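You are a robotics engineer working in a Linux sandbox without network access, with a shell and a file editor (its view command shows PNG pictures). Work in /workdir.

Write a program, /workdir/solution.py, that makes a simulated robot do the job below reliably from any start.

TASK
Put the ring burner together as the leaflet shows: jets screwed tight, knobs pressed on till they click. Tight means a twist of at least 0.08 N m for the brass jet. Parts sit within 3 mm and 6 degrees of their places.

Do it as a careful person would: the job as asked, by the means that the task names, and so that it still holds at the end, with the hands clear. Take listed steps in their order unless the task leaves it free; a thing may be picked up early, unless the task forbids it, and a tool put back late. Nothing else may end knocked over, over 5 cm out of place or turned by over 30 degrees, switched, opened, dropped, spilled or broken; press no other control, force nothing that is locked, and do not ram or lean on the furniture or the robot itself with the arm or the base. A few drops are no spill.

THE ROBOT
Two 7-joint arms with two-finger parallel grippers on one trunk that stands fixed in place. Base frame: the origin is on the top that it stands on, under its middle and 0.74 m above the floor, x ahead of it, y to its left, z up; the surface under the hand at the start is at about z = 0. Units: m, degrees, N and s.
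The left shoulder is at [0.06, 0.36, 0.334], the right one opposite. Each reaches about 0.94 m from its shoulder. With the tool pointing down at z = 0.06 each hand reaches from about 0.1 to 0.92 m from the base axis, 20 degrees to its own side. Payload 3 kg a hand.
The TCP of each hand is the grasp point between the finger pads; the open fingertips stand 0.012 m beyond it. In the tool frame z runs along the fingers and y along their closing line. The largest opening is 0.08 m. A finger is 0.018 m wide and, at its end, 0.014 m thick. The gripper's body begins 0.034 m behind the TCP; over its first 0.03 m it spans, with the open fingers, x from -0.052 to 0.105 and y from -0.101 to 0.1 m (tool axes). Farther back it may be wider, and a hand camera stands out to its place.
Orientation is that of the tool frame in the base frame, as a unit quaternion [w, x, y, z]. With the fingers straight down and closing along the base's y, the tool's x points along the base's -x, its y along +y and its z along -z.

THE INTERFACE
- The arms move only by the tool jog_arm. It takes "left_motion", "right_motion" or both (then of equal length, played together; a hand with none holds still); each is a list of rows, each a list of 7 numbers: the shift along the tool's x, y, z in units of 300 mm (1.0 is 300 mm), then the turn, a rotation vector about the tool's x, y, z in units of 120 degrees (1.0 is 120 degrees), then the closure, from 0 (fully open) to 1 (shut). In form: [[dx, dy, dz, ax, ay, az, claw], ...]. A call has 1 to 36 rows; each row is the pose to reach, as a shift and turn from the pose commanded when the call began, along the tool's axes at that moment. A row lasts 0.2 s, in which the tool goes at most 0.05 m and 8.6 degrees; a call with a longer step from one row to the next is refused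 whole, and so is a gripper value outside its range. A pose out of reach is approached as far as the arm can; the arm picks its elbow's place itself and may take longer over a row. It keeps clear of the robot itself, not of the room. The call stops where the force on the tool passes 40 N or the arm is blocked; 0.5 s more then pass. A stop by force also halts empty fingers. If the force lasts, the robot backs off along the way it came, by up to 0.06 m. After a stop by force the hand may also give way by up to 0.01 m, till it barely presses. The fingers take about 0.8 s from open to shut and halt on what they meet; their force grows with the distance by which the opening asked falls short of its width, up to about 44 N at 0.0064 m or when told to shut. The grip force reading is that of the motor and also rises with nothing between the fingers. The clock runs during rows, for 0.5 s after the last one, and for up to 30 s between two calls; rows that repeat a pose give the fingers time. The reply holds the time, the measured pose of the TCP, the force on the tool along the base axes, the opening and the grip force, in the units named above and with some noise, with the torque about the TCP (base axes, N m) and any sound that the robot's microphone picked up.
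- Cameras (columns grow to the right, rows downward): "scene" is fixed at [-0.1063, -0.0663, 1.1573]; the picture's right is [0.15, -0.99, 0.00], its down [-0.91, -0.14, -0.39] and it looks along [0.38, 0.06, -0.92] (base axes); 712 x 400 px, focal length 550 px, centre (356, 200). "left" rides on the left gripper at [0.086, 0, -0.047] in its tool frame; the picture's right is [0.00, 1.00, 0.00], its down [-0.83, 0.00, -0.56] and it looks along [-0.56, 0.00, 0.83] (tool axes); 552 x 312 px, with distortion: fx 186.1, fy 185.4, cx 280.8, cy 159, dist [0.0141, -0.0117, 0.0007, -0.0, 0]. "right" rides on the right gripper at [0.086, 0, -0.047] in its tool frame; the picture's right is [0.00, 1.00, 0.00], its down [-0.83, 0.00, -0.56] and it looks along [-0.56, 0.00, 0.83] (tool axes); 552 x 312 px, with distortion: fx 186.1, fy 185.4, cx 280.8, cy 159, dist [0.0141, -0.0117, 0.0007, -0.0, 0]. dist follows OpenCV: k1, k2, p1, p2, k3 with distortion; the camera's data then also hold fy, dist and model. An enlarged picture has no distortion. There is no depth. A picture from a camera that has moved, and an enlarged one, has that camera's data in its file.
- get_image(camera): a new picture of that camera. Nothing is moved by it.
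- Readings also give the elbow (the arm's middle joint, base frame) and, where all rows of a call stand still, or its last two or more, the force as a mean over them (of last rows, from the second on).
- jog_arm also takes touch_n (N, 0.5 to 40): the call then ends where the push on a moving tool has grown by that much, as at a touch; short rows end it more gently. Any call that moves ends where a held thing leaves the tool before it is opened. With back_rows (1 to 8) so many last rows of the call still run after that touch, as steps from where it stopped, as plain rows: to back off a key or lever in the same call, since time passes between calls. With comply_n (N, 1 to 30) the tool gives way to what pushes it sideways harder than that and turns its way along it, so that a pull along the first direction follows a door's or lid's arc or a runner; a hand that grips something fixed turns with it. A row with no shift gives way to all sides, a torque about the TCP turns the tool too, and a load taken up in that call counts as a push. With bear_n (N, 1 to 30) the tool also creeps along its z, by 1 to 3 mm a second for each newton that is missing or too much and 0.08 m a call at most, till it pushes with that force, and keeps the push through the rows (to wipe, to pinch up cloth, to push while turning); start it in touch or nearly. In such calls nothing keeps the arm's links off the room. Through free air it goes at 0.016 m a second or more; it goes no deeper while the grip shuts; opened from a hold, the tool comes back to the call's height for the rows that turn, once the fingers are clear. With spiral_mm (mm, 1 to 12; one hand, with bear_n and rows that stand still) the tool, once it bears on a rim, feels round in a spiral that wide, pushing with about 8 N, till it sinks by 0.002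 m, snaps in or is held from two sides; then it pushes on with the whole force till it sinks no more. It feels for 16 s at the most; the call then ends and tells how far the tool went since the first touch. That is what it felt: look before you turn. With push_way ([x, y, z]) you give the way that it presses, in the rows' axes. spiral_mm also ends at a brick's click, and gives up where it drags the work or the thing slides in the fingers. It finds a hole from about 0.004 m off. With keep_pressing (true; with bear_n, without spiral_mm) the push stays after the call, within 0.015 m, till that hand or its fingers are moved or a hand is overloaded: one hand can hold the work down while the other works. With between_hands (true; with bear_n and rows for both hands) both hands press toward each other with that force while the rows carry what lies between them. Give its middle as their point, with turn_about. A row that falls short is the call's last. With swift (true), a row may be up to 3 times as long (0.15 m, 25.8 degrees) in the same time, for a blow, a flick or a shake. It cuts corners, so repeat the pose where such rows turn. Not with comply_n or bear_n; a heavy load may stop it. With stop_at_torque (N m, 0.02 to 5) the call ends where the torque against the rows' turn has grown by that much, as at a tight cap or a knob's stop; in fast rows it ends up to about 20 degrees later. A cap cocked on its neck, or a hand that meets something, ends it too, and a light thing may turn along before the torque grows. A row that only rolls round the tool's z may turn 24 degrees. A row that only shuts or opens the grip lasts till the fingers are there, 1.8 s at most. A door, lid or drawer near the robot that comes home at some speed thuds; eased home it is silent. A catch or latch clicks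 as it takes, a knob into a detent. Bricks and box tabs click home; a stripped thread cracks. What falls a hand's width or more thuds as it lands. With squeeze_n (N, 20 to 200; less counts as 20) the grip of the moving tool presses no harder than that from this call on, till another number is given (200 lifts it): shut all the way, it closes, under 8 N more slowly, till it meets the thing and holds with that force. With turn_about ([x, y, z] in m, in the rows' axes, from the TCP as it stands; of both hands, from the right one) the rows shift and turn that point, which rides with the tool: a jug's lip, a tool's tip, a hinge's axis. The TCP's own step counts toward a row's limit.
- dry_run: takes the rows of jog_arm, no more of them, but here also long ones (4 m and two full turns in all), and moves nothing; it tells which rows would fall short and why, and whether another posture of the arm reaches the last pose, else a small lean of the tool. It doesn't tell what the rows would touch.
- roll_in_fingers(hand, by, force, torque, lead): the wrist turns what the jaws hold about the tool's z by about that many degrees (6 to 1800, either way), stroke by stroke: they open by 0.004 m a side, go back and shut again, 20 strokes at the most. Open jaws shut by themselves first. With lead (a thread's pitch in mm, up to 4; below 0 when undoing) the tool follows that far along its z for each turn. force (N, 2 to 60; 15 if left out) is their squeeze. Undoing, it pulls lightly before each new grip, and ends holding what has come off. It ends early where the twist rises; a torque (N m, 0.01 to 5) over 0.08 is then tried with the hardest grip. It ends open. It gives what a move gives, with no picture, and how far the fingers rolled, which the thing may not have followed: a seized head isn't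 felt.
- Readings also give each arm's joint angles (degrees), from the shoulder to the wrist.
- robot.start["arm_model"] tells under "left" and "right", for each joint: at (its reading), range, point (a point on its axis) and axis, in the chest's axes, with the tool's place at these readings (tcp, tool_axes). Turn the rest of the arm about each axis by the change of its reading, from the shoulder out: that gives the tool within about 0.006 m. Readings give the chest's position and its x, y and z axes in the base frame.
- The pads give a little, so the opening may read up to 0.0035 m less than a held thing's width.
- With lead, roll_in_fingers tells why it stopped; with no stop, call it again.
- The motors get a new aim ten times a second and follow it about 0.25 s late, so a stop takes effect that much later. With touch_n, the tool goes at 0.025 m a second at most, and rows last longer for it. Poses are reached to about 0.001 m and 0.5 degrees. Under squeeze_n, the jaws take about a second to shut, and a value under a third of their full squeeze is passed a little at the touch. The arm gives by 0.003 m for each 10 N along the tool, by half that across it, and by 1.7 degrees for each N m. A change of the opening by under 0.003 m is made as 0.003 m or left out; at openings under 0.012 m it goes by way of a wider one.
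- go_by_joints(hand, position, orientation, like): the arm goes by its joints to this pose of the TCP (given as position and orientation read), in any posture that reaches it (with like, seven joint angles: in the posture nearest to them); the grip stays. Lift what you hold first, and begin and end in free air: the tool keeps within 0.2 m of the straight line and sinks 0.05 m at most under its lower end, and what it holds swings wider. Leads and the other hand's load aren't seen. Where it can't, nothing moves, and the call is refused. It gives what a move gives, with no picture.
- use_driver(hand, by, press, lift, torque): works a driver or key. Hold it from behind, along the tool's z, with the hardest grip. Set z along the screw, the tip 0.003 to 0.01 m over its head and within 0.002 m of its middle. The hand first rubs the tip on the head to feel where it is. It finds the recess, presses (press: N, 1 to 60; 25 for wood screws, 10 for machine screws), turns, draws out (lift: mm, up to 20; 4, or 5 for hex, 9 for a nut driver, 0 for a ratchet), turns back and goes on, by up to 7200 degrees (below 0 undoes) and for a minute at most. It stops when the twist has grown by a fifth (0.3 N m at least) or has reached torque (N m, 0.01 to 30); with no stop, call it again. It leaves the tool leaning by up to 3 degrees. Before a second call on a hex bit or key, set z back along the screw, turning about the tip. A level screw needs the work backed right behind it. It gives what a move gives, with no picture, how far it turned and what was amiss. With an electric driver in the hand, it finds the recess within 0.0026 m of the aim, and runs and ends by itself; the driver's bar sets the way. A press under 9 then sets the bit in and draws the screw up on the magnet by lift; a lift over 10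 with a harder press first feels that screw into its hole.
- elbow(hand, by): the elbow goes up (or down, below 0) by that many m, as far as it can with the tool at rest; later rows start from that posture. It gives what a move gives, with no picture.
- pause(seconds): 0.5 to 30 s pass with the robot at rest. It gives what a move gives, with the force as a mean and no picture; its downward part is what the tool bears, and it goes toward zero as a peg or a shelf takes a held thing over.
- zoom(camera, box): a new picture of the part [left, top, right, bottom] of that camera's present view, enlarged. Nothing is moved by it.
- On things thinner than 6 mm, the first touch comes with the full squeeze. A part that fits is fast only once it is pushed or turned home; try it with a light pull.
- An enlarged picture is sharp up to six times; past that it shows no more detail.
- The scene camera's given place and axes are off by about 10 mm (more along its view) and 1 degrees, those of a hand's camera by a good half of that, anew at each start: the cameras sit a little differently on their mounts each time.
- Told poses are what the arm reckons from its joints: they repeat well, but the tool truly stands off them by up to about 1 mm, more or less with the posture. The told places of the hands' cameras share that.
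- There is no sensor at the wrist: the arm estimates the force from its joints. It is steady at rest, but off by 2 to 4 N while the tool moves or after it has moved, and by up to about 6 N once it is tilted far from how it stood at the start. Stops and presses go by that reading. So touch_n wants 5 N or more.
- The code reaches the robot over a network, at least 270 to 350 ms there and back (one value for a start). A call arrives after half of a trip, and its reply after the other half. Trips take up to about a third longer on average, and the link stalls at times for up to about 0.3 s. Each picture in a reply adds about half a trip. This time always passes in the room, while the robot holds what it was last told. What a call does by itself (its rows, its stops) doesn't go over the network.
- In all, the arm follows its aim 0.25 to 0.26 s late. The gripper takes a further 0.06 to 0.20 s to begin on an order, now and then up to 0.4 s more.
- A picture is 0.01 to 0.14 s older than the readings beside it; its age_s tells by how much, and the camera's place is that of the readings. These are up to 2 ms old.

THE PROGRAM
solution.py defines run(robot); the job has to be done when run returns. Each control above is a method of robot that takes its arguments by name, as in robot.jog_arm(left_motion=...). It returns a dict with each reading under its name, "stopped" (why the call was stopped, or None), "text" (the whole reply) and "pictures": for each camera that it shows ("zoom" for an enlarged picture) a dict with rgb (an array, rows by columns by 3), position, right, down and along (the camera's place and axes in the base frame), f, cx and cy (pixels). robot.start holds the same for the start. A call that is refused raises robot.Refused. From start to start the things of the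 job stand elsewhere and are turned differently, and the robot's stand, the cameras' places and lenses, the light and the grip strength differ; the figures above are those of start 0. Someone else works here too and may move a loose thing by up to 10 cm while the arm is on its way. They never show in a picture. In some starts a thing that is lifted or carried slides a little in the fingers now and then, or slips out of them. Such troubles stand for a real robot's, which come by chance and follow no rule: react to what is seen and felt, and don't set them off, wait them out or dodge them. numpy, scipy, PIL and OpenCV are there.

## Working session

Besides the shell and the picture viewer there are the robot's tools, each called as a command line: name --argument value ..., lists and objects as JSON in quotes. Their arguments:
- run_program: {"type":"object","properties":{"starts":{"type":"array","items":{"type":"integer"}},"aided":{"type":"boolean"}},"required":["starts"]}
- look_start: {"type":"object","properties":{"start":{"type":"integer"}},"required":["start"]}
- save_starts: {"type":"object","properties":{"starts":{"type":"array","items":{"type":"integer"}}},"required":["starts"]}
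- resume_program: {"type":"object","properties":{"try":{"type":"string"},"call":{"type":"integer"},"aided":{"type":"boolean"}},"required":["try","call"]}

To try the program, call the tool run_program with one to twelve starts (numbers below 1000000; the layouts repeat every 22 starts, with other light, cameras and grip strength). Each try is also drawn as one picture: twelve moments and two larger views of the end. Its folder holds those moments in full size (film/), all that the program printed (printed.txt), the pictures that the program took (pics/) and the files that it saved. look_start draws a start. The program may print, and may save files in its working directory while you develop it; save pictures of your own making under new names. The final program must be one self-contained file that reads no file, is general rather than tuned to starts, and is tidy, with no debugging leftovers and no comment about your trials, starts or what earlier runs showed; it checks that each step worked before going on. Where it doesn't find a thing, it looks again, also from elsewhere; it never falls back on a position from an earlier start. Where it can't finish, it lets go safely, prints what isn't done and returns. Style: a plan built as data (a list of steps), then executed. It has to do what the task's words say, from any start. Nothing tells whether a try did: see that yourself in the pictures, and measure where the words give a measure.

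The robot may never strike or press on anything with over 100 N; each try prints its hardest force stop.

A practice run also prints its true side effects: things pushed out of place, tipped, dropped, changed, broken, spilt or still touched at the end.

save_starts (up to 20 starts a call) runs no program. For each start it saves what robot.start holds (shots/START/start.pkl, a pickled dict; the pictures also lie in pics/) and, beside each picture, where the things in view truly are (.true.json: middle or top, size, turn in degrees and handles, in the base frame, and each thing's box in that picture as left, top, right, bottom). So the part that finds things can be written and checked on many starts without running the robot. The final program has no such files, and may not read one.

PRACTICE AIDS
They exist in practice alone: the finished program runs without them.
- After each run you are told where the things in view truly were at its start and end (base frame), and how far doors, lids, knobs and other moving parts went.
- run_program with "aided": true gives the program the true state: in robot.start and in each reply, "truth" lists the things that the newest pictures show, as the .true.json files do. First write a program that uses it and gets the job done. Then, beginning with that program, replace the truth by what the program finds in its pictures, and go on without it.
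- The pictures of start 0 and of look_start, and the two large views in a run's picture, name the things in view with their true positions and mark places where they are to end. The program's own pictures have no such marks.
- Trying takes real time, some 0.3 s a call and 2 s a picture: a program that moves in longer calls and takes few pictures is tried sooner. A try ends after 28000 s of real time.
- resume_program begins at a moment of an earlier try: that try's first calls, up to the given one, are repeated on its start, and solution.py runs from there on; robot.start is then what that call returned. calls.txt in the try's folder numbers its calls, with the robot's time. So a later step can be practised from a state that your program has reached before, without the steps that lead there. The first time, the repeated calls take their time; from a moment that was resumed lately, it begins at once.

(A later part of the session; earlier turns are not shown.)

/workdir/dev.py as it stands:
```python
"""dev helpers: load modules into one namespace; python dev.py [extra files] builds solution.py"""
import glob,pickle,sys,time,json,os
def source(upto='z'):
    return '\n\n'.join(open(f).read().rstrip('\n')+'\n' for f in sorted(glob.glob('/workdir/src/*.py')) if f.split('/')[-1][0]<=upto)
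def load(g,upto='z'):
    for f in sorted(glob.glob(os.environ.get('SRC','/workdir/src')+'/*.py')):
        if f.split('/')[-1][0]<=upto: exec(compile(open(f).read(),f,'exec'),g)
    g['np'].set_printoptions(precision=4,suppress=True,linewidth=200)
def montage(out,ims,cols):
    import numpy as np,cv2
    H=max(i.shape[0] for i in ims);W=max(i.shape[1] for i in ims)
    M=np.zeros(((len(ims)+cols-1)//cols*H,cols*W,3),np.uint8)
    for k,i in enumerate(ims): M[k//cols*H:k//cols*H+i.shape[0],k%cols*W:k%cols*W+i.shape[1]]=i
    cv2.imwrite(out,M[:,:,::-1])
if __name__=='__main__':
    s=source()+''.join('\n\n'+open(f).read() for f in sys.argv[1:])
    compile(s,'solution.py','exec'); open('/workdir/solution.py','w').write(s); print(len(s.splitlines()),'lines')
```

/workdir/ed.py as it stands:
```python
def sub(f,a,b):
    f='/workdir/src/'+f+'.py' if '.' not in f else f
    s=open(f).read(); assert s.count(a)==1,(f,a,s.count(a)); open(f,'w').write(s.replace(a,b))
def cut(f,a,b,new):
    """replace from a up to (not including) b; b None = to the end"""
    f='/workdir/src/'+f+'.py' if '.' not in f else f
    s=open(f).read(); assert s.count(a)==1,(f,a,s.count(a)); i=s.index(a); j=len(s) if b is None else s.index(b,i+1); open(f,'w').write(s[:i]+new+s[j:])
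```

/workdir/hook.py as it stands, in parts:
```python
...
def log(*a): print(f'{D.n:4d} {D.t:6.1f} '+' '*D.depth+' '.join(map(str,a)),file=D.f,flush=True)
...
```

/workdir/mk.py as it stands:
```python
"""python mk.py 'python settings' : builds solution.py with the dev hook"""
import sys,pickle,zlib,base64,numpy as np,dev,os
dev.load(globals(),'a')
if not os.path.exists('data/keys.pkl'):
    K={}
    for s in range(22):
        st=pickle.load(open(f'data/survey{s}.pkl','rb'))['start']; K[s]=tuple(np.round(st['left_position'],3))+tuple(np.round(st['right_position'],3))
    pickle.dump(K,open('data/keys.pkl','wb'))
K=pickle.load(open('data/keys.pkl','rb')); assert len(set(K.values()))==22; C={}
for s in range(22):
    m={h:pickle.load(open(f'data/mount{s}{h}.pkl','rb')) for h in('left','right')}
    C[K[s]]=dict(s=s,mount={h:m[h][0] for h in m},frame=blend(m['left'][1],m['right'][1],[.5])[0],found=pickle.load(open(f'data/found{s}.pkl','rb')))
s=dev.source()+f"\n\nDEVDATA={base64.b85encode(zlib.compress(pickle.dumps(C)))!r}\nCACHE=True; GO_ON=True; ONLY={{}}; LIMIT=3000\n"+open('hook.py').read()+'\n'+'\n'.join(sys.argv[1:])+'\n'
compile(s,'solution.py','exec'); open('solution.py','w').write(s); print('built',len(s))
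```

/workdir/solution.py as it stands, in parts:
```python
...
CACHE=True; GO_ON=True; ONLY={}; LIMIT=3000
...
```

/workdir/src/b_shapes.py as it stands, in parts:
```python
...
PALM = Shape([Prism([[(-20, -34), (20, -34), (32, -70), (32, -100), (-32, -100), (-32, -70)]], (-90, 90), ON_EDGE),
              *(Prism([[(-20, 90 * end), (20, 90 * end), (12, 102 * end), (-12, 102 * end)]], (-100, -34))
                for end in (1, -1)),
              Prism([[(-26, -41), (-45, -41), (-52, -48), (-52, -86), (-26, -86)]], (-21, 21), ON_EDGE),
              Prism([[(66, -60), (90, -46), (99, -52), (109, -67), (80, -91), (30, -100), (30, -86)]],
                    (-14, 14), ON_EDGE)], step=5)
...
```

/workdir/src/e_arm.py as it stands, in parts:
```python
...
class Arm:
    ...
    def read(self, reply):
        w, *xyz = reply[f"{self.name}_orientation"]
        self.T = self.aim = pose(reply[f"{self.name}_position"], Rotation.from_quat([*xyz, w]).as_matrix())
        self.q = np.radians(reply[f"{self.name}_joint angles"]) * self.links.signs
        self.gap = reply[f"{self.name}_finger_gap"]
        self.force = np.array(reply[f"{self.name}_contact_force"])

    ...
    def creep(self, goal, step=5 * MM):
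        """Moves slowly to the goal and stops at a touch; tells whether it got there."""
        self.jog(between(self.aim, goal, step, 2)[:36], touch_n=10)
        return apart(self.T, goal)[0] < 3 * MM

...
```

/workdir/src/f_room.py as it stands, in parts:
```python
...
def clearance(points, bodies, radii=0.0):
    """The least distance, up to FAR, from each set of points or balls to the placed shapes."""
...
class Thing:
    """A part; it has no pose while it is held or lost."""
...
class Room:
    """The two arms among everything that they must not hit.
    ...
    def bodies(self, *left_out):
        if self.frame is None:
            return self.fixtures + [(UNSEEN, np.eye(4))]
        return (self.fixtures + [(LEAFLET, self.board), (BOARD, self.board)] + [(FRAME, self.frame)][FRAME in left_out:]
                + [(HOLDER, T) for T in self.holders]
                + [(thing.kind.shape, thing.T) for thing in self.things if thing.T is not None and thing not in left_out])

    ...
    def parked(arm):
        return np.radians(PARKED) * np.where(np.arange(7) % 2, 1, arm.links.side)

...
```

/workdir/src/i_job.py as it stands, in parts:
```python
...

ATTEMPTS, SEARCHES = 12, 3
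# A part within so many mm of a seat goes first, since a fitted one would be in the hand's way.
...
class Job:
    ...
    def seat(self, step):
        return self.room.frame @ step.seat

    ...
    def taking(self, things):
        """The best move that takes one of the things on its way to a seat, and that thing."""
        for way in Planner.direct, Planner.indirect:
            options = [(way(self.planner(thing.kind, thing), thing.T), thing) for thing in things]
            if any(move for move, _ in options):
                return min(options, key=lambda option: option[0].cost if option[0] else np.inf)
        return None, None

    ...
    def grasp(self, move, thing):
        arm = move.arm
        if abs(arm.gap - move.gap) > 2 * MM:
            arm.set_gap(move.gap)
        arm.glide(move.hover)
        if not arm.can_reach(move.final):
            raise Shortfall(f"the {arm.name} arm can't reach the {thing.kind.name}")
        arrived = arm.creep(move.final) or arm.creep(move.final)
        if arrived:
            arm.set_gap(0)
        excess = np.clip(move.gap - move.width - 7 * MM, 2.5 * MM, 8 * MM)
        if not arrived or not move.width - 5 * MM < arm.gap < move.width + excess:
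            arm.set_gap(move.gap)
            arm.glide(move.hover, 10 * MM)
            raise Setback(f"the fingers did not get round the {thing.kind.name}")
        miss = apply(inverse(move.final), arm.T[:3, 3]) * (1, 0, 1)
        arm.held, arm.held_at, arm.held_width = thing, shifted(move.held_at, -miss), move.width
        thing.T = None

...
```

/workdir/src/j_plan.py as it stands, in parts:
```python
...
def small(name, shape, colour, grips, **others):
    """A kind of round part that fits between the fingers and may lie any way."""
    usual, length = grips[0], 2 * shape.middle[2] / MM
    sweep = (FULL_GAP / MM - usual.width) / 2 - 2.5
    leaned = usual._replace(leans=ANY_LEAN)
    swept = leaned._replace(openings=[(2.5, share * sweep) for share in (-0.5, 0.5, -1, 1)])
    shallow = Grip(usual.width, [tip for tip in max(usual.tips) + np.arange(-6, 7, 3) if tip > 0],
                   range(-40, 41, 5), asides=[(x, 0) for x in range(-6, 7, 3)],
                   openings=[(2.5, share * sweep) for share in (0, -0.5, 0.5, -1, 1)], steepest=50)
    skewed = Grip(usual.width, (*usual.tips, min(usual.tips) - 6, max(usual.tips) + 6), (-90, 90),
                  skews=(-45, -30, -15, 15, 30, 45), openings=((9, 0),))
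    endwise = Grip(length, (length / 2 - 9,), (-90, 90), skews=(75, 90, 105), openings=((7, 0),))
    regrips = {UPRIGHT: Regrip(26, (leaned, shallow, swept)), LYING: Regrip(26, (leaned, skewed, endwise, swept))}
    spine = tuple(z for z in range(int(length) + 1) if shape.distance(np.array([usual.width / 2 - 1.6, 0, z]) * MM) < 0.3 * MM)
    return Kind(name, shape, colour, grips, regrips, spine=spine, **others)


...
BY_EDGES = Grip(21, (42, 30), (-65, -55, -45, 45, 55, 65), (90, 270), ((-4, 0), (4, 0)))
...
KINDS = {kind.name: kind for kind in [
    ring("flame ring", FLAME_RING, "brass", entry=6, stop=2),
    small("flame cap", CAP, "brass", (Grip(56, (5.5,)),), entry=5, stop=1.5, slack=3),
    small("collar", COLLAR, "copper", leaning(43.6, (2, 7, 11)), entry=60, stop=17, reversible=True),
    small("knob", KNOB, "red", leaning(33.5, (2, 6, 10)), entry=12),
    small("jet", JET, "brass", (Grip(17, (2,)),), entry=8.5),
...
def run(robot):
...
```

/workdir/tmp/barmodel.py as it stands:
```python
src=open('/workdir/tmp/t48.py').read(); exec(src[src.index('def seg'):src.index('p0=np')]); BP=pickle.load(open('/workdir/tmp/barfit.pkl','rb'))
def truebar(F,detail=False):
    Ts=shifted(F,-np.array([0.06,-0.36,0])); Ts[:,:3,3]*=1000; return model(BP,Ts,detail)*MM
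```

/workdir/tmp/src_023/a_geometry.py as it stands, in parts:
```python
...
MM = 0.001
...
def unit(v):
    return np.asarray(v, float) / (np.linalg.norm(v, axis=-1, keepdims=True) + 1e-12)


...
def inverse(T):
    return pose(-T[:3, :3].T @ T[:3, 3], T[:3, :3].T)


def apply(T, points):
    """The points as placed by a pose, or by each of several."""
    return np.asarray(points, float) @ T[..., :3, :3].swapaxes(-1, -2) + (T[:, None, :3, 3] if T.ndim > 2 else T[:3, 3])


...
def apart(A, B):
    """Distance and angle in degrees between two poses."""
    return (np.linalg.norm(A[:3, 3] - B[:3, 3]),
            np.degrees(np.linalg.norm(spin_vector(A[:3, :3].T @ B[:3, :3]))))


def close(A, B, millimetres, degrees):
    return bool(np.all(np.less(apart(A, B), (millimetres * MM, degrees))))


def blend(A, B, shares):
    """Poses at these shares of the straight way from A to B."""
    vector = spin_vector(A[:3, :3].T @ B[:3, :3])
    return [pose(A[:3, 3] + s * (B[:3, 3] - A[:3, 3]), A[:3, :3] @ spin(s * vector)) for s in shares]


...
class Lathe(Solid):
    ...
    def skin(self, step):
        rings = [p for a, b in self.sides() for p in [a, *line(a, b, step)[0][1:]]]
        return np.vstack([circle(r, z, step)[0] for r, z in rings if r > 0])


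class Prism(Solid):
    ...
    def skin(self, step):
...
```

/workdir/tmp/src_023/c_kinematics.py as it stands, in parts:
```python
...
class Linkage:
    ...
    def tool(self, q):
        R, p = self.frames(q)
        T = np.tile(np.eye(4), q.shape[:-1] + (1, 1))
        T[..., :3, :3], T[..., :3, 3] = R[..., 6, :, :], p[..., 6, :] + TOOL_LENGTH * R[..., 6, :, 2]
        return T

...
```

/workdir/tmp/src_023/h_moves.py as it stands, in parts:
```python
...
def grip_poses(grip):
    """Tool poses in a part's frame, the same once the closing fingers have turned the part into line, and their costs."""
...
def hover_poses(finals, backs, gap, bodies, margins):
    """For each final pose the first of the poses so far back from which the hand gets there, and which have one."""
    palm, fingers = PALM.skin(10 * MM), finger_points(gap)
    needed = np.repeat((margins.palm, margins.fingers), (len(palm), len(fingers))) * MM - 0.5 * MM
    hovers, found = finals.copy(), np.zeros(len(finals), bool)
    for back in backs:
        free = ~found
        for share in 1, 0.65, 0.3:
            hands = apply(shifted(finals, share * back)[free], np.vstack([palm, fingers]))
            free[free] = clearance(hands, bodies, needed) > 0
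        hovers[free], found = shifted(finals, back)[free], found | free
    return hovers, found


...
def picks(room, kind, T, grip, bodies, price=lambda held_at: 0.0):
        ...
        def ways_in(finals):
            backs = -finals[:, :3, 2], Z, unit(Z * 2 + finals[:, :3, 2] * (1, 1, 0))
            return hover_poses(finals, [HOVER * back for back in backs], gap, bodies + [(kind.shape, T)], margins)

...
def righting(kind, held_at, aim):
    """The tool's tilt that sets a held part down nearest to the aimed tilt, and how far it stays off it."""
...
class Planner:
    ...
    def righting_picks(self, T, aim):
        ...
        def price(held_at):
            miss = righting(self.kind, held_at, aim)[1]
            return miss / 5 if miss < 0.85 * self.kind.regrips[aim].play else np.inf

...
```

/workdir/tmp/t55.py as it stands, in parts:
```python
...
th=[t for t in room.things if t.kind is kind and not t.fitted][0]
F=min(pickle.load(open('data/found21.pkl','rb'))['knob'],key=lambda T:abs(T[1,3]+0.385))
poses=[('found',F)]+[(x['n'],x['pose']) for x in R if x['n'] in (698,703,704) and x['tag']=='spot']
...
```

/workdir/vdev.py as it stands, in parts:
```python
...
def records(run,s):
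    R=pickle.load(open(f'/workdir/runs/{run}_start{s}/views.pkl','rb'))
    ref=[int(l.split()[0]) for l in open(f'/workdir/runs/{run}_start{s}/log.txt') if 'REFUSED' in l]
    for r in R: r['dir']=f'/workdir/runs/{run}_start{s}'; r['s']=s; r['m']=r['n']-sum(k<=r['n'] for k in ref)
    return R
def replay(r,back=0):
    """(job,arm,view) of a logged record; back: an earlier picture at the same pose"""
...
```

```bash
cd /workdir && cat > mkr.py <<'E'
"""python mkr.py RUN START CALL : dev build that takes over the job's state of an earlier try; prints the call number to resume from"""
import sys,subprocess,zlib,base64
run_,s,n=sys.argv[1],int(sys.argv[2]),int(sys.argv[3]); extra=sys.argv[4:]
exec(open('/workdir/vdev.py').read())
R=records(run_,s); r=[x for x in R if x['n']<=n][-1]
st=pickle.load(open(f'data/survey{s%22}.pkl','rb'))['start']
d=dict(frame=r['frame'],board=r['board'],holders=r['holders'],things=r['things'],arm_model=st['arm_model'],mount={h:[x for x in R if x['hand']==h][0]['mount'] for h in('left','right')})
code=f'''
RS=pickle.loads(zlib.decompress(base64.b85decode({base64.b85encode(zlib.compress(pickle.dumps(d)))!r})))
_init=Job.__init__; _carry=Job.carry_out
def _new(s,robot,plan):
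    robot.start.setdefault('arm_model',RS['arm_model']); _init(s,robot,plan); room=s.room
    room.frame,room.board,room.holders=RS['frame'],RS['board'],RS['holders']
    for a in room.arms: a.mount=RS['mount'][a.name]
    room.things=[Thing(KINDS[k],T,f) for k,T,f in RS['things']]
    for t in room.things:
        if t.fitted: s.done[min((p for p in plan if p.kind is t.kind),key=lambda p:apart(s.seat(p),t.T)[0]).name]=t
Job.__init__=_new
Job.carry_out=lambda s,step: None if step.name in s.done else _carry(s,step)
'''
subprocess.run([sys.executable,'mk.py','LIMIT=3000; CACHE=False; GO_ON=False',code,*extra])
ref=[int(l.split()[0]) for l in open(r['dir']+'/log.txt') if 'REFUSED' in l]
print('record',r['n'],r['tag'],'resume at call',n-sum(k<=n for k in ref))
E
python mkr.py 023 87 683; sed -n 680,686p runs/023_start87/calls.txt | cut -c1-150
```

```text
built 187213
record 683 check resume at call 683
680 1482.3 s jog_arm
681 1482.7 s zoom
682 1483.3 s zoom
683 1484.1 s zoom
684 1489.6 s go_by_joints
685 1492.0 s jog_arm
686 1495.0 s go_by_joints
```

resume_program --try "023_start87" --call 683 --aided true

```text
start 87: the program ran to its end; ended at 2465 s after 355 calls; force stops 0; side effects: none; picture: runs/024_start87/film.png
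truly, at the start (base frame, m): burner frame middle [0.361, -0.085, 0.041], turned -90.0 degrees; mixing tube middle [0.13, 0.179, 0.032], turned -19.0 degrees; copper air collar middle [0.207, 0.34, 0.019], turned 139.0 degrees; mixing tube middle [0.298, 0.232, 0.042], turned -90.0 degrees; copper air collar middle [0.18, 0.245, 0.016], turned -9.0 degrees; mixing tube middle [0.163, 0.054, 0.032], turned -11.0 degrees; copper air collar middle [0.199, 0.161, 0.019], turned 68.0 degrees; burner ring middle [0.433, 0.25, 0.019], turned -90.0 degrees; centre burner cup middle [0.295, 0.105, 0.019], turned -90.0 degrees; brass flame ring middle [0.436, -0.446, 0.018], turned -20.0 degrees; brass flame cap middle [0.376, 0.107, 0.019], turned -16.0 degrees; pan support middle [0.269, -0.35, 0.056], turned 0.0 degrees; pan support middle [0.269, -0.398, 0.056], turned 0.0 degrees; pan support middle [0.269, -0.446, 0.056], turned 0.0 degrees; pan support middle [0.269, -0.494, 0.056], turned 0.0 degrees; brass jet middle [0.492, -0.259, 0.018], turned -142.0 degrees
truly, at the end (base frame, m): burner frame middle [0.361, -0.085, 0.041], turned -90.0 degrees; mixing tube middle [0.38, -0.016, 0.062], turned -79.0 degrees; copper air collar middle [0.38, -0.015, 0.043], turned 34.0 degrees; burner ring middle [0.379, -0.084, 0.094], turned 90.0 degrees; centre burner cup middle [0.382, -0.084, 0.094], turned -120.0 degrees; brass flame ring middle [0.38, -0.085, 0.105], turned 25.0 degrees; brass flame cap middle [0.382, -0.084, 0.106], turned -15.0 degrees; pan support middle [0.445, -0.02, 0.091], turned 45.0 degrees; pan support middle [0.315, -0.15, 0.091], turned -135.0 degrees; pan support middle [0.444, -0.149, 0.091], turned -45.0 degrees; pan support middle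 [0.315, -0.02, 0.091], turned 135.0 degrees; red valve knob middle [0.237, -0.119, 0.057], turned 6.0 degrees; red valve knob middle [0.237, -0.051, 0.057], turned 99.0 degrees; white work board middle [0.36, -0.085, 0.016], turned -90.0 degrees; burner leaflet middle [0.633, -0.085, 0.133], turned -90.0 degrees
The pan support 4 is in place.
The right knob is in place.
The left knob needs another go: the fingers can't get at a knob.
The left knob needs another go: the fingers can't get at that knob.
The left knob needs another go: the fingers can't get at a knob.
The left knob needs another go: the fingers can't get at a knob.
The left knob needs another go: the fingers did not get round the knob.
The left knob needs another go: the fingers did not get round the knob.
The left knob needs another go: the fingers did not get round the knob.
The left knob needs another go: the fingers did not get round the knob.
The left knob needs another go: the fingers did not get round the knob.
The left knob needs another go: the fingers did not get round the knob.
The left knob is in place.
The burner is put together.
real 1314 cpu 505 sim 2465 calls 355
```

```bash
cd /workdir && W=165 ./sec 024 87 "pan support 4" 75 | grep -E "=|>|!|touch|bear" | cut -c1-130 | head -40; echo; W=165 ./lg 024 87 | grep -A400 "fit_part left knob" | grep -E "= spot|= plan|!|stopped|touch_n|g[0-3][0-9]?\.[0-9] " | cut -c1-135 | head -70
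```

```text
0 0.0 > fit_part pan support 4
0 0.0 = plan none
0 0.0 = plan right cost 112.4 final (401.0 -264.0 24.1) tilt -0 gap 25 q [13, 4, 3, 164, 1, 12, -85]
4 1494.6 = spot (310.6 -242.3 19.7) t93.2 err (-0.8 0.5 1.9) true tilt 90
4 1494.6 > grasp
7 1501.5 . jog_ r 11 {'touch_n': 10} (399.7 -263.6 24.0) t3 F [-1, 2, 2] g25.0 
10 1507.3 > bring pan support 4
10 1507.3 > set_down
11 1507.3 = held (-36.5 83.4 12.3) [ 1.4 -57.2 -2.2] err (-0.2 0.9 0.3) true tilt 91
13 1524.1 . jog_ r 28 {'touch_n': 12} (459.7 141.9 57.5) t0 F [-2, 3, 1] g16.0 
14 1524.1 = held (-36.8 83.1 12.3) [ 1.6 -57.2 -2.3] err (-0.4 0.0 0.2) true tilt 88
15 1528.9 . jog_ r 6 {'touch_n': 10} (459.7 142.1 29.9) t0 F [-2, 4, 0] g16.0 
16 1530.6 . jog_ r 4 {'touch_n': 10} (459.4 141.9 27.5) t0 F [-2, 4, 0] g16.0 
16 1530.6 > let_go
20 1535.4 = spot (369.2 132.8 14.1) t90.0 err (-0.5 0.5 -1.0) true tilt 90
20 1535.4 = plan none
20 1535.4 = plan left cost 20.0 final (418.7 159.6 26.0) tilt 35 gap 31 q [-23, 22, 5, 132, -32, 57, -21]
28 1561.0 = spot (369.7 131.3 12.2) t87.3 err (-0.0 -1.0 0.0) true tilt 90
28 1561.0 > grasp
31 1567.2 . jog_ l 12 {'touch_n': 10} (418.4 158.4 26.7) t32 F [0, 0, 1] g31.0 
34 1572.9 > bring pan support 4
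34 1572.9 > set_down
35 1572.9 = held (41.0 -0.8 37.8) [-48.3 0.4 -30.8] err (1.0 -0.8 1.6) true tilt 90
37 1590.2 . jog_ l 28 {'touch_n': 12} (428.3 156.6 56.6) t32 F [1, -1, 0] g21.7 
38 1590.2 = held (41.4 -0.5 36.8) [-48.7 0.4 -30.2] err (0.9 -0.4 2.3) true tilt 90
39 1594.2 . jog_ l 6 {'touch_n': 10} (427.6 156.7 29.6) t32 F [1, 0, 0] g21.7 
40 1595.9 . jog_ l 4 {'touch_n': 10} (428.1 156.7 27.7) t32 F [1, 1, 2] g21.7 
40 1595.9 > let_go
44 1601.1 = spot (373.8 156.1 24.4) t97.2 err (0.7 -0.0 3.7) true tilt 90
44 1601.1 = plan none
44 1601.1 = plan left cost 18.9 final (429.7 156.9 26.9) tilt -32 gap 31 q [-14, 25, -8, 125, -10, 60, 164]
48 1614.3 = spot (373.3 157.3 14.7) t89.9 err (0.4 0.8 -0.3) true tilt 90
48 1614.3 = plan left cost 17.1 final (428.5 157.5 25.8) tilt -25 gap 31 q [-19, 21, -5, 132, -10, 51, 163]
49 1614.3 = spot (373.3 157.3 14.8) t90.0 err (0.3 0.8 -0.3) true tilt 90
49 1614.3 > grasp
52 1624.4 . jog_ l 11 {'touch_n': 10} (427.9 157.7 25.6) t25 F [2, 0, 1] g32.8 
55 1630.2 > bring pan support 4
55 1630.2 > set_down
56 1630.2 = held (-44.6 -1.3 32.4) [ 51.9 0.5 -24.3] err (0.7 0.8 0.3) true tilt 90

130 1793.7 = plan none
130 1793.7 = plan none
130 1793.7 ! the fingers can't get at a knob
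166 1869.3 = plan none
166 1869.3 = plan left cost 31.2 final (187.8 -383.1 36.2) tilt -20 gap 38 q [-55, 69, -32, 56, 0, 69, 156]
169 1896.1 . jog_ l 1 (252.3 838.2 292.0) t2 F [0, 0, 0] g38.2 
170 1900.4 . go_b l (540.7 139.2 431.8) t4 F [0, 0, 0] g38.2 q35,-4,-9,108,-3,79,-56 off3 
171 1904.5 . go_b l (216.6 -381.9 195.8) t31 F [1, 1, 1] g38.2 q53,60,35,56,1,77,-152 off1 
172 1907.1 . jog_ l 9 (216.2 -381.7 83.1) t31 F [1, 1, 0] g38.2 
173 1907.1 = spot (191.2 -385.7 15.7) t88.5 
173 1907.1 = plan none
173 1907.1 ! the fingers can't get at that knob
173 1907.1 = plan none
173 1907.1 = plan none
173 1907.1 ! the fingers can't get at a knob
174 1924.0 . jog_ l 6 (217.0 -380.8 196.3) t31 F [1, 0, 0] g38.2 
208 1962.2 = plan none
208 1962.2 = plan none
208 1962.2 ! the fingers can't get at a knob
242 2026.8 = plan none
242 2026.8 = plan right cost 121.4 final (179.3 -388.1 33.4) tilt 55 gap 44 q [-7, 14, -4, 158, 0, 65, -14]
246 2066.9 = spot (188.2 -383.9 12.1) t44.9 
249 2073.9 . jog_ r 11 {'touch_n': 10} (209.1 -391.9 52.2) t56 F [-2, 1, 2] g44.0 stopped in row 6 (right hand): the force on the tool 
250 2075.3 . jog_ r 8 {'touch_n': 10} (208.8 -391.9 52.3) t56 F [-1, 0, 2] g44.0 stopped in row 3 (right hand): the force on the tool c
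252 2077.9 ! the fingers did not get round the knob
252 2077.9 ! the fingers did not get round the knob
252 2077.9 = plan none
252 2077.9 = plan right cost 125.5 final (179.3 -386.8 32.5) tilt 55 gap 44 q [-6, 15, -4, 158, 0, 64, -14]
253 2077.9 = spot (188.0 -384.0 12.2) t44.9 
256 2114.6 . jog_ r 11 {'touch_n': 10} (210.6 -392.1 52.9) t57 F [0, 2, 5] g44.0 stopped in row 6 (right hand): the force on the tool c
257 2115.9 . jog_ r 8 {'touch_n': 10} (210.1 -391.9 52.8) t57 F [0, 0, 3] g44.0 stopped in row 2 (right hand): the force on the tool ch
259 2118.5 ! the fingers did not get round the knob
259 2118.5 ! the fingers did not get round the knob
259 2118.5 = plan none
259 2118.5 = plan right cost 131.5 final (179.1 -386.9 32.6) tilt 55 gap 44 q [-6, 15, -4, 158, 0, 64, -14]
260 2118.5 = spot (188.1 -384.1 12.1) t44.9 
263 2155.2 . jog_ r 12 {'touch_n': 10} (210.1 -391.9 53.0) t57 F [2, 0, 2] g44.0 stopped in row 6 (right hand): the force on the tool c
264 2156.3 . jog_ r 8 {'touch_n': 10} (210.3 -392.0 53.2) t57 F [1, 0, 2] g44.0 stopped in row 2 (right hand): the force on the tool ch
266 2159.0 ! the fingers did not get round the knob
266 2159.0 ! the fingers did not get round the knob
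266 2159.0 = plan none
266 2159.0 = plan right cost 137.5 final (179.1 -387.1 32.5) tilt 55 gap 44 q [-6, 15, -4, 158, 0, 64, -14]
267 2159.0 = spot (188.1 -383.9 12.0) t44.8 
270 2195.7 . jog_ r 11 {'touch_n': 10} (210.2 -391.8 52.3) t56 F [1, 2, 1] g44.0 stopped in row 6 (right hand): the force on the tool c
271 2197.1 . jog_ r 8 {'touch_n': 10} (210.2 -392.0 52.4) t57 F [0, 2, 1] g44.0 stopped in row 3 (right hand): the force on the tool ch
273 2199.6 ! the fingers did not get round the knob
273 2199.6 ! the fingers did not get round the knob
273 2199.6 = plan none
273 2199.6 = plan right cost 143.6 final (179.2 -386.8 32.4) tilt 55 gap 44 q [-6, 15, -4, 158, 0, 65, -14]
274 2199.6 = spot (188.3 -383.8 11.9) t44.8 
277 2236.1 . jog_ r 11 {'touch_n': 10} (210.7 -391.9 53.5) t57 F [0, 1, 3] g44.0 stopped in row 5 (right hand): the force on the tool c
278 2237.5 . jog_ r 8 {'touch_n': 10} (210.2 -391.3 52.7) t57 F [1, 1, 4] g44.0 stopped in row 3 (right hand): the force on the tool ch
280 2240.1 ! the fingers did not get round the knob
280 2240.1 ! the fingers did not get round the knob
280 2240.1 = plan none
280 2240.1 = plan right cost 149.6 final (179.4 -386.7 32.3) tilt 55 gap 44 q [-6, 15, -4, 158, 0, 65, -14]
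281 2240.1 = spot (188.1 -384.1 11.8) t44.8 
284 2276.6 . jog_ r 11 {'touch_n': 10} (211.4 -391.9 53.5) t57 F [2, 2, 0] g44.0 stopped in row 5 (right hand): the force on the tool c
285 2277.9 . jog_ r 8 {'touch_n': 10} (210.2 -391.5 53.0) t57 F [3, 0, 14] g44.0 stopped in row 3 (right hand): the force on the tool c
287 2280.5 ! the fingers did not get round the knob
287 2280.5 ! the fingers did not get round the knob
287 2280.5 = plan none
287 2280.5 = plan right cost 158.2 final (179.2 -387.0 33.7) tilt 55 gap 44 q [-6, 14, -4, 158, 0, 65, -14]
288 2280.5 = spot (188.2 -384.0 12.0) t44.8 
291 2318.5 . jog_ r 11 {'touch_n': 10} (181.7 -387.1 35.4) t57 F [0, 0, 2] g44.0 stopped in row 11 (right hand): the force on the tool 
292 2320.3 . jog_ r 1 (181.8 -387.2 35.7) t57 F [0, 0, 2] g29.7 
293 2322.3 . jog_ r 6 (181.7 -387.3 70.3) t57 F [0, 1, 0] g29.7 
294 2324.6 . jog_ r 7 (181.8 -388.5 205.9) t57 F [1, 2, 0] g29.7 
296 2336.1 . go_b r (234.2 104.9 198.1) t10 F [0, 1, 0] g29.7 q61,7,8,129,0,53,9 off4 
297 2343.4 . jog_ r 28 {'touch_n': 12} (233.9 104.4 68.2) t10 F [-2, 1, 2] g29.7 
```

```bash
cd /workdir && W=165 ./lg 024 87 56 110 | grep -E "=|!|touch|bear" | cut -c1-120 | head -40; cat > tmp/t69.py <<'E'
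__name__='x'; exec(open('/workdir/tmp/t16.py').read())
R=pickle.load(open('runs/024_start87/views.pkl','rb')); kind=KINDS['pan support']
for r in R:
    if r['tag']=='held' and r['kind']=='pan support': print(r['n'],(r['held'][1][:3,3]*1000).round(1),r['held'][1][:3,2].round(2),righting(kind,r['held'][1],0))
P,L,C=grip_poses(BY_EDGES)
for p in L[:24:2]: print((inverse(p)[:3,3]*1000).round(1),inverse(p)[:3,2].round(2),righting(kind,inverse(p),0))
E
python tmp/t69.py
```

```text
56 1630.2 = held (-44.6 -1.3 32.4) [ 51.9 0.5 -24.3] err (0.7 0.8 0.3) true tilt 90
59 1648.4 . jog_ l 28 {'touch_n': 12} (380.0 126.6 94.0) t65 F [-1, 1, 0] g21.7 
60 1648.4 = held (-44.6 -2.5 32.2) [ 51.8 0.9 -24.4] err (1.0 -1.4 0.7) true tilt 0
61 1653.1 . jog_ l 6 {'touch_n': 10} (380.2 127.1 67.2) t65 F [0, 0, 1] g21.7 
62 1654.7 . jog_ l 4 {'touch_n': 10} (380.1 127.0 65.2) t65 F [0, 1, 5] g21.7 
66 1660.4 = spot (371.5 120.2 10.1) t0.7 err (0.6 -0.2 0.3) true tilt 0
66 1660.4 = plan none
66 1660.4 = plan right cost 3.8 final (372.2 119.7 88.1) tilt -1 gap 20 q [55, 20, 2, 123, 0, 38, -74]
74 1679.1 = spot (372.0 119.2 10.4) t0.2 err (1.0 -0.8 0.4) true tilt 0
77 1684.3 . jog_ r 11 {'touch_n': 10} (372.6 118.8 88.4) t0 F [-2, 3, 1] g20.0 
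82 1698.6 . jog_ r 17 {'touch_n': 12} (459.4 -4.5 172.3) t0 F [0, 3, -1] g10.0 
83 1698.6 = held (-2.5 -0.6 78.1) [ 1.7 -0.2 -57.3] err (-0.4 0.4 0.8) true tilt 0
85 1698.6 = frame share 0.53/384
85 1698.6 = seat off (-0.9 -0.1 0.0)
86 1703.4 . jog_ r 1 {'touch_n': 12} (458.6 -5.4 172.4) t2 F [-1, 4, 0] g10.0 
88 1705.7 . jog_ r 5 {'touch_n': 12} (458.5 -5.4 153.5) t2 F [0, 2, 0] g10.0 
89 1710.4 . jog_ r 19 {'bear_n': 10, 'push_way': [-0.03, 0.0, 1.0]} (459.2 -5.5 123.8) t1 F [-4, -2, 8] g10.0 
94 1716.1 = frame share 0.55/384
94 1716.1 = seat off (-0.9 0.1 0.1)
95 1716.1 = check (0.2 -0.2 -0.1) (459.5 -4.9 44.9) t0.6 err (-0.4 0.9 -0.0) true tilt 0
95 1716.1 = plan none
95 1716.1 = plan left cost 7.2 final (158.4 -185.0 13.5) tilt -0 gap 44 q [-28, 42, -51, 122, 52, 41, 51]
104 1741.0 = spot (159.7 -183.7 0.7) t0.2 
107 1748.2 . jog_ l 12 {'touch_n': 10} (159.7 -183.8 14.7) t0 F [0, 0, 0] g43.7 
11 [-36.5  83.4  12.3] [ 0.02 -1.   -0.04] (np.int64(0), np.float64(87.75555400380219))
14 [-36.8  83.1  12.3] [ 0.03 -1.   -0.04] (np.int64(0), np.float64(87.65769124193153))
35 [41.  -0.8 37.8] [-0.84  0.01 -0.54] (np.int64(-54), np.float64(3.5305994900802498))
38 [41.4 -0.5 36.8] [-0.85  0.01 -0.53] (np.int64(-53), np.float64(5.197776438496256))
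56 [-44.6  -1.3  32.4] [ 0.91  0.01 -0.42] (np.int64(65), np.float64(0.5003062212557138))
60 [-44.6  -2.5  32.2] [ 0.9   0.02 -0.43] (np.int64(65), np.float64(0.9157144704657602))
83 [-2.5 -0.6 78.1] [ 0.03 -0.   -1.  ] (np.int64(2), np.float64(0.32237177517002025))
[46.1 -0.  31.9] [-0.91  0.   -0.42] (np.int64(-54), np.float64(11.000000000114975))
[46.1  0.  31.9] [-0.91  0.   -0.42] (np.int64(-54), np.float64(11.000000000114975))
[41.  -0.  39.6] [-0.82  0.   -0.57] (np.int64(-54), np.float64(1.0000000001252825))
[41.  -0.  39.6] [-0.82  0.   -0.57] (np.int64(-54), np.float64(1.0000000001252825))
[34.4 -0.  46. ] [-0.71  0.   -0.71] (np.int64(-45), np.float64(0.0))
[34.4 -0.  46. ] [-0.71  0.   -0.71] (np.int64(-45), np.float64(0.0))
[-40.    0.   40.4] [ 0.71  0.   -0.71] (np.int64(45), np.float64(0.0))
[-40.    0.   40.4] [ 0.71  0.   -0.71] (np.int64(45), np.float64(0.0))
[-45.6  -0.   33. ] [ 0.82  0.   -0.57] (np.int64(55), np.float64(0.0))
[-45.6  -0.   33. ] [ 0.82  0.   -0.57] (np.int64(55), np.float64(0.0))
[-49.4   0.   24.6] [ 0.91  0.   -0.42] (np.int64(65), np.float64(0.0))
[-49.4   0.   24.6] [ 0.91  0.   -0.42] (np.int64(65), np.float64(0.0))
```

```bash
cd /workdir && cat > tmp/e4.py <<'E'
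from ed import *
sub('h_moves','return miss / 5 if miss < 0.85 * self.kind.regrips[aim].play else np.inf','return 5 * miss if miss < 0.85 else np.inf')
sub('h_moves','miss = righting(self.kind, held_at, aim)[1]\n            return','miss = righting(self.kind, held_at, aim)[1] / self.kind.regrips[aim].play\n            return')
sub('h_moves','for share in 1, 0.65, 0.3:','for share in 1, 0.33, 0.67, 0.5, 0.83, 0.17:')
sub('j_plan','''max(usual.tips) + 6), (-90, 90),
                  skews''','''max(usual.tips) + 6),
                  [lean for lean in range(-135, 136, 15) if abs(lean) >= 45], skews''')
sub('j_plan','(leaned, shallow, swept))','(leaned, shallow, swept, skewed))')
E
PYTHONPATH=. python tmp/e4.py; cat > tmp/t70.py <<'E'
__name__='x'; exec(open('/workdir/tmp/t16.py').read())
kind=KINDS['knob']; R=records('023',87); R2=pickle.load(open('runs/024_start87/views.pkl','rb'))
job,arm,v=replay(R[-1]); room=job.room; r=[x for x in R2 if x['n']==253][0]; room.things=[Thing(KINDS[k],T,f) for k,T,f in r['things']]
for a in room.arms: a.q=Room.parked(a); a.T=a.aim=a.links.tool(a.q)
th=[t for t in room.things if t.kind is kind and not t.fitted][0]
F=min(pickle.load(open('data/found21.pkl','rb'))['knob'],key=lambda T:abs(T[1,3]+0.385))
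poses=[('found',F)]+[(x['n'],x['pose']) for x in R2 if x['n'] in (173,253,281) and x['tag']=='spot']+[(x['n'],x['pose']) for x in records('022',43) if x['n'] in (698,704) and x['tag']=='spot']
for n,T in poses[int(sys.argv[1])::2]:
    th.T=T
    for room.daring in 0,1.5,3:
        t=time.time(); m=job.taking([th])[0]
        print(n,(T[:3,3]*1000).round(1),T[:3,2].round(2),'daring',room.daring,m and (m.arm.name,round(m.cost),(m.final[:3,3]*1000).round(),m.final[:3,2].round(2),round(m.gap*1000),((m.hover-m.final)[:3,3]*1000).round(),round(truebar(m.final[None])[0]*1000)),round(time.time()-t),flush=True)
        if m: break
E
export OMP_NUM_THREADS=1 OPENBLAS_NUM_THREADS=1; (timeout 560 python tmp/t70.py 0 > tmp/o1 2>&1 & timeout 560 python tmp/t70.py 1 > tmp/o2 2>&1; wait); cat tmp/o1 tmp/o2 | sed 's/array//g'
```

```text
found [ 188.  -385.4   10.7] [-0.68 -0.09  0.72] daring 0 None 44
found [ 188.  -385.4   10.7] [-0.68 -0.09  0.72] daring 1.5 None 47
found [ 188.  -385.4   10.7] [-0.68 -0.09  0.72] daring 3 ('right', 120, ([ 182., -386.,   29.]), ([-0.82, -0.11, -0.56]), 44, ([ 0.,  0., 55.]), 7) 46
253 [ 188.  -384.    12.2] [-0.7  -0.11  0.71] daring 0 None 46
253 [ 188.  -384.    12.2] [-0.7  -0.11  0.71] daring 1.5 ('right', 124, ([ 179., -387.,   34.]), ([-0.83,  0.13, -0.55]), 44, ([45., -7., 30.]), 10) 44
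698 [ 190.3 -384.2   12.2] [-0.75  0.02  0.66] daring 0 ('right', 124, ([ 180., -384.,   33.]), ([-0.83,  0.02, -0.55]), 44, ([ 0.,  0., 55.]), 5) 17
173 [ 191.2 -385.7   15.7] [-0.99  0.13  0.03] daring 0 None 8
173 [ 191.2 -385.7   15.7] [-0.99  0.13  0.03] daring 1.5 None 8
173 [ 191.2 -385.7   15.7] [-0.99  0.13  0.03] daring 3 None 8
281 [ 188.1 -384.1   11.8] [-0.7  -0.11  0.71] daring 0 None 45
281 [ 188.1 -384.1   11.8] [-0.7  -0.11  0.71] daring 1.5 ('right', 128, ([ 188., -405.,   28.]), ([-0.76, -0.12, -0.64]), 80, ([42.,  7., 35.]), 9) 54
704 [ 190.1 -383.9   10.5] [-0.59  0.01  0.81] daring 0 ('right', 123, ([ 183., -385.,   34.]), ([-0.78,  0.27, -0.57]), 44, ([ 43., -15.,  31.]), 8) 63
```

```bash
cd /workdir && cp tmp/src_023/j_plan.py tmp/j.py && PYTHONPATH=. python - <<'E'
from ed import *
sub('j_plan','''max(usual.tips) + 6),
                  [lean for lean in range(-135, 136, 15) if abs(lean) >= 45], skews''','''max(usual.tips) + 6), (-90, 90),
                  skews''')
sub('j_plan','(leaned, shallow, swept, skewed))','(leaned, shallow, swept))')
sub('tmp/t70.py',"round(truebar(m.final[None])[0]*1000))","round(truebar(m.final[None])[0]*1000),'way',round(clearance(apply(np.array(blend(m.hover,m.final,np.linspace(0,1,30))),PALM.skin(2*MM)),room.bodies(th)).min()*1000,1))")
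sub('tmp/t70.py',"(173,253,281)","(246,253,281)")
E
export OMP_NUM_THREADS=1 OPENBLAS_NUM_THREADS=1; (timeout 560 python tmp/t70.py 0 > tmp/o1 2>&1 & timeout 560 python tmp/t70.py 1 > tmp/o2 2>&1; wait); cat tmp/o1 tmp/o2 | sed 's/array//g'
```

```text
found [ 188.  -385.4   10.7] [-0.68 -0.09  0.72] daring 0 None 41
found [ 188.  -385.4   10.7] [-0.68 -0.09  0.72] daring 1.5 None 41
found [ 188.  -385.4   10.7] [-0.68 -0.09  0.72] daring 3 ('right', 120, ([ 182., -386.,   29.]), ([-0.82, -0.11, -0.56]), 44, ([ 0.,  0., 55.]), 7, 'way', np.float64(-2.0)) 42
253 [ 188.  -384.    12.2] [-0.7  -0.11  0.71] daring 0 None 42
253 [ 188.  -384.    12.2] [-0.7  -0.11  0.71] daring 1.5 ('right', 124, ([ 179., -387.,   34.]), ([-0.83,  0.13, -0.55]), 44, ([45., -7., 30.]), 10, 'way', np.float64(0.8)) 46
698 [ 190.3 -384.2   12.2] [-0.75  0.02  0.66] daring 0 ('right', 124, ([ 180., -384.,   33.]), ([-0.83,  0.02, -0.55]), 44, ([ 0.,  0., 55.]), 5, 'way', np.float64(1.8)) 17
246 [ 188.2 -383.9   12.1] [-0.7  -0.11  0.71] daring 0 None 42
246 [ 188.2 -383.9   12.1] [-0.7  -0.11  0.71] daring 1.5 ('right', 124, ([ 179., -387.,   34.]), ([-0.83,  0.13, -0.55]), 44, ([45., -7., 30.]), 10, 'way', np.float64(0.6)) 41
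281 [ 188.1 -384.1   11.8] [-0.7  -0.11  0.71] daring 0 None 41
281 [ 188.1 -384.1   11.8] [-0.7  -0.11  0.71] daring 1.5 ('right', 128, ([ 188., -405.,   28.]), ([-0.76, -0.12, -0.64]), 80, ([42.,  7., 35.]), 9, 'way', np.float64(0.0)) 50
704 [ 190.1 -383.9   10.5] [-0.59  0.01  0.81] daring 0 ('right', 123, ([ 183., -385.,   34.]), ([-0.78,  0.27, -0.57]), 44, ([ 43., -15.,  31.]), 8, 'way', np.float64(3.3)) 63
```

```bash
cd /workdir && PYTHONPATH=. python - <<'E'
from ed import *
sub('h_moves','''            backs = -finals[:, :3, 2], Z, unit(Z * 2 + finals[:, :3, 2] * (1, 1, 0))
''','''            backs = deque([-finals[:, :3, 2], Z, unit(Z * 2 + finals[:, :3, 2] * (1, 1, 0))])
            backs.rotate(-len(room.shunned))
''')
sub('i_job','ATTEMPTS, SEARCHES = 12, 3','ATTEMPTS, SEARCHES = 16, 3')
sub('i_job','''        arrived = arm.creep(move.final) or arm.creep(move.final)
''','''        arrived = arm.creep(move.final) or arm.creep(move.final) or close(arm.T, move.final, 3 + self.room.daring, 4)
''')
E
sed -n 1,20p src/a_geometry.py; W=165 ./sec 023 79 "left jet" 200 | grep -E "=|!|> s" | cut -c1-130 | head -30;  W=165 ./sec 023 72 "burner ring" 200 | grep -E "= plan|= spot|!|> t" | cut -c1-130 | head
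```

```text
import itertools
from collections import Counter, namedtuple
from contextlib import suppress
from dataclasses import dataclass
from functools import cached_property

import cv2
import numpy as np
from scipy.optimize import least_squares
from scipy.sparse.csgraph import dijkstra
from scipy.spatial import cKDTree
from scipy.spatial.distance import cdist
from scipy.spatial.transform import Rotation

MM = 0.001
X, Y, Z = np.eye(3)


# ---------------------------------------------------------------- poses

189 533.4 = plan none
189 533.4 = plan right cost 33.7 final (315.5 -290.5 26.4) tilt -19 gap 51 q [42, -2, -20, 168, 142, 6, -155]
195 551.0 = spot (333.3 -294.7 18.9) t88.6 no truth near
201 565.5 > set_down
202 565.5 = held (-10.4 -0.5 13.7) [ 53.8 0.2 -19.7] no truth near
202 565.5 ! there is no place to set the jet down
202 565.5 ! there is no place to set the jet down
202 565.5 > set_down
203 565.5 = held (-10.7 -0.6 14.0) [ 53.8 0.3 -19.6] no truth near
203 565.5 ! there is no place to set the jet down
203 565.5 ! there is no place to set the jet down
204 580.1 > set_down
205 580.1 = held (-11.3 -0.7 13.9) [ 53.8 0.3 -19.7] no truth near
213 594.9 = held (-11.8 -0.7 14.3) [ 53.8 0.3 -19.8] no truth near
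219 605.0 = spot (262.9 -11.5 12.0) t0.1 no truth near
219 605.0 = plan none
219 605.0 = plan right cost 4.4 final (262.9 -11.6 26.0) tilt -0 gap 27 q [59, 9, 0, 155, 0, 16, -45]
224 616.6 = spot (262.9 -12.6 11.5) t0.6 no truth near
233 633.9 = held (-0.2 0.3 14.8) [ 0.4 0.1 -57.3] no truth near
235 633.9 = frame share 0.66/429
235 633.9 = seat off (0.8 -1.1 0.2)
245 717.1 = frame share 0.53/522
245 717.1 = seat off (1.0 -1.1 0.1)
246 717.1 = check (1.1 -1.2 0.4) (380.7 -67.7 38.4) t0.1 no truth near
583 1358.4 = plan none
583 1358.4 = plan none
583 1358.4 ! the fingers can't get at a burner ring
583 1358.4 > take_stock
619 1404.2 = plan none
619 1404.2 = plan left cost 4.7 final (465.1 329.8 27.1) tilt 1 gap 55 q [-7, 9, 2, 154, 1, 18, 60]
625 1449.3 = spot (526.8 357.8 9.2) t0.5 err (-0.2 0.7 -0.8) true tilt 0
```

```bash
cd /workdir && sed -i 's/^from collections import Counter, namedtuple/from collections import Counter, deque, namedtuple/' src/a_geometry.py && T=1700 ./plan.sh "0 1 2 3 4 5 6 7 8 9 10" "21 20 19 18 17 16 15 14 13 12 11" > tmp/plan_all.txt; cat tmp/plan_all.txt | tr '|' '\n' | grep -E "==|CRAMP|NO|VIA|CLEAR|bar|[0-9]{3}" | cut -c1-200
```

```text
Still running in the background as job /tmp/bash_jobs.1000/f28f58567c0f (pid 10773).
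```

```bash
cd /workdir; cat /tmp/bash_jobs.1000/f28f58567c0f/stdout
```

```text
== 0 128s jet l3
jet l108 down90 r28/t15 down0 l3 33s
jet r113/t18 down90 r25/t20 down0 r4
tube r116 down90 r20 down0 l3
== 1 65s jet r4
knob [bar4] l27/t35 down0 l6
== 2 150s jet r6
jet r28/t36 RVIA down0 l3
collar [bar6] l13/t13
== 3 139s jet r23/t31 down0 l4
jet r119 down90 r25/t20 down0 l4 29s
jet l126 down90 r23/t20 down0 r3
knob [bar8] l17/t30
== 4 148s jet r21/t30 down0 l3
jet r114/t15 down90 r24/t20 down0 r5
jet r111/t10 down90 r26/t15 down0 l3
tube [bar13] l7/t15
== 5 94s jet r25/t13 down0 l4
tube l113/t26 down90 r15/t60
== 6 117s jet r4
jet l108 down90 r27/t20 SWEEP down0 r3
tube r120/t11 down90 l19/t50 down0 r3 37s
== 7 111s jet r25/t41 down0 r4
jet l112 down90 l22/t25 down0 r4
== 8 119s jet r24/t20 down0 l3
knob [bar4] l18/t25
knob [bar9] r31/t52 down0 l6
== 9 90s jet l25/t21 down0 r5
knob [bar11] l6
knob [bar10] l8/t15
== 10 114s jet r23/t20 down0 l3
== 21 202s jet l23/t14 down0 r4
knob CRAMP at [ 0.188 -0.385  0.011] t44 CRAMP at [ 0.188 -0.385  0.011] t44 [bar8] r122/t53 down90 r32/t10 down0 r5 132s
== 20 143s jet l109 down90 l26/t20 down0 r3 44s
jet r113 down90 l25/t20 down0 r6 28s
jet l115 down90 r24/t40 down0 r3
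== 19 88s jet r22/t21 down0 l3
knob [bar5] l11/t15
== 18 126s jet r25/t36 down0 r6
jet r27/t40 RVIA down0 l3
collar [bar6] l21/t20
knob [bar11] r23/t50 down0 l6
== 17 89s jet r4
jet l118 down90 l23/t20 down0 r3
== 16 90s jet r25/t23 down0 r4
jet r118 down90 r25/t15 down0 r3
knob [bar13] l9/t15
knob [bar5] l21/t30 down0 l6
== 15 145s jet r24/t23 down0 l3
jet r114/t15 down90 r24/t20 down0 r5
jet r29/t44 RVIA down0 R4 l3
knob [bar10] l15
== 14 658s jet r23/t28 down0 r5
jet r118/t31 down90 l28/t35 down0 l3
knob r17/t25 down0 l9/t15 289s
knob CRAMP at [ 0.175 -0.286  0.005] t19 [bar3] l35/t25 SWEEP down0 l6 258s
== 13 96s jet r27/t18 SWEEP down0 r5
```

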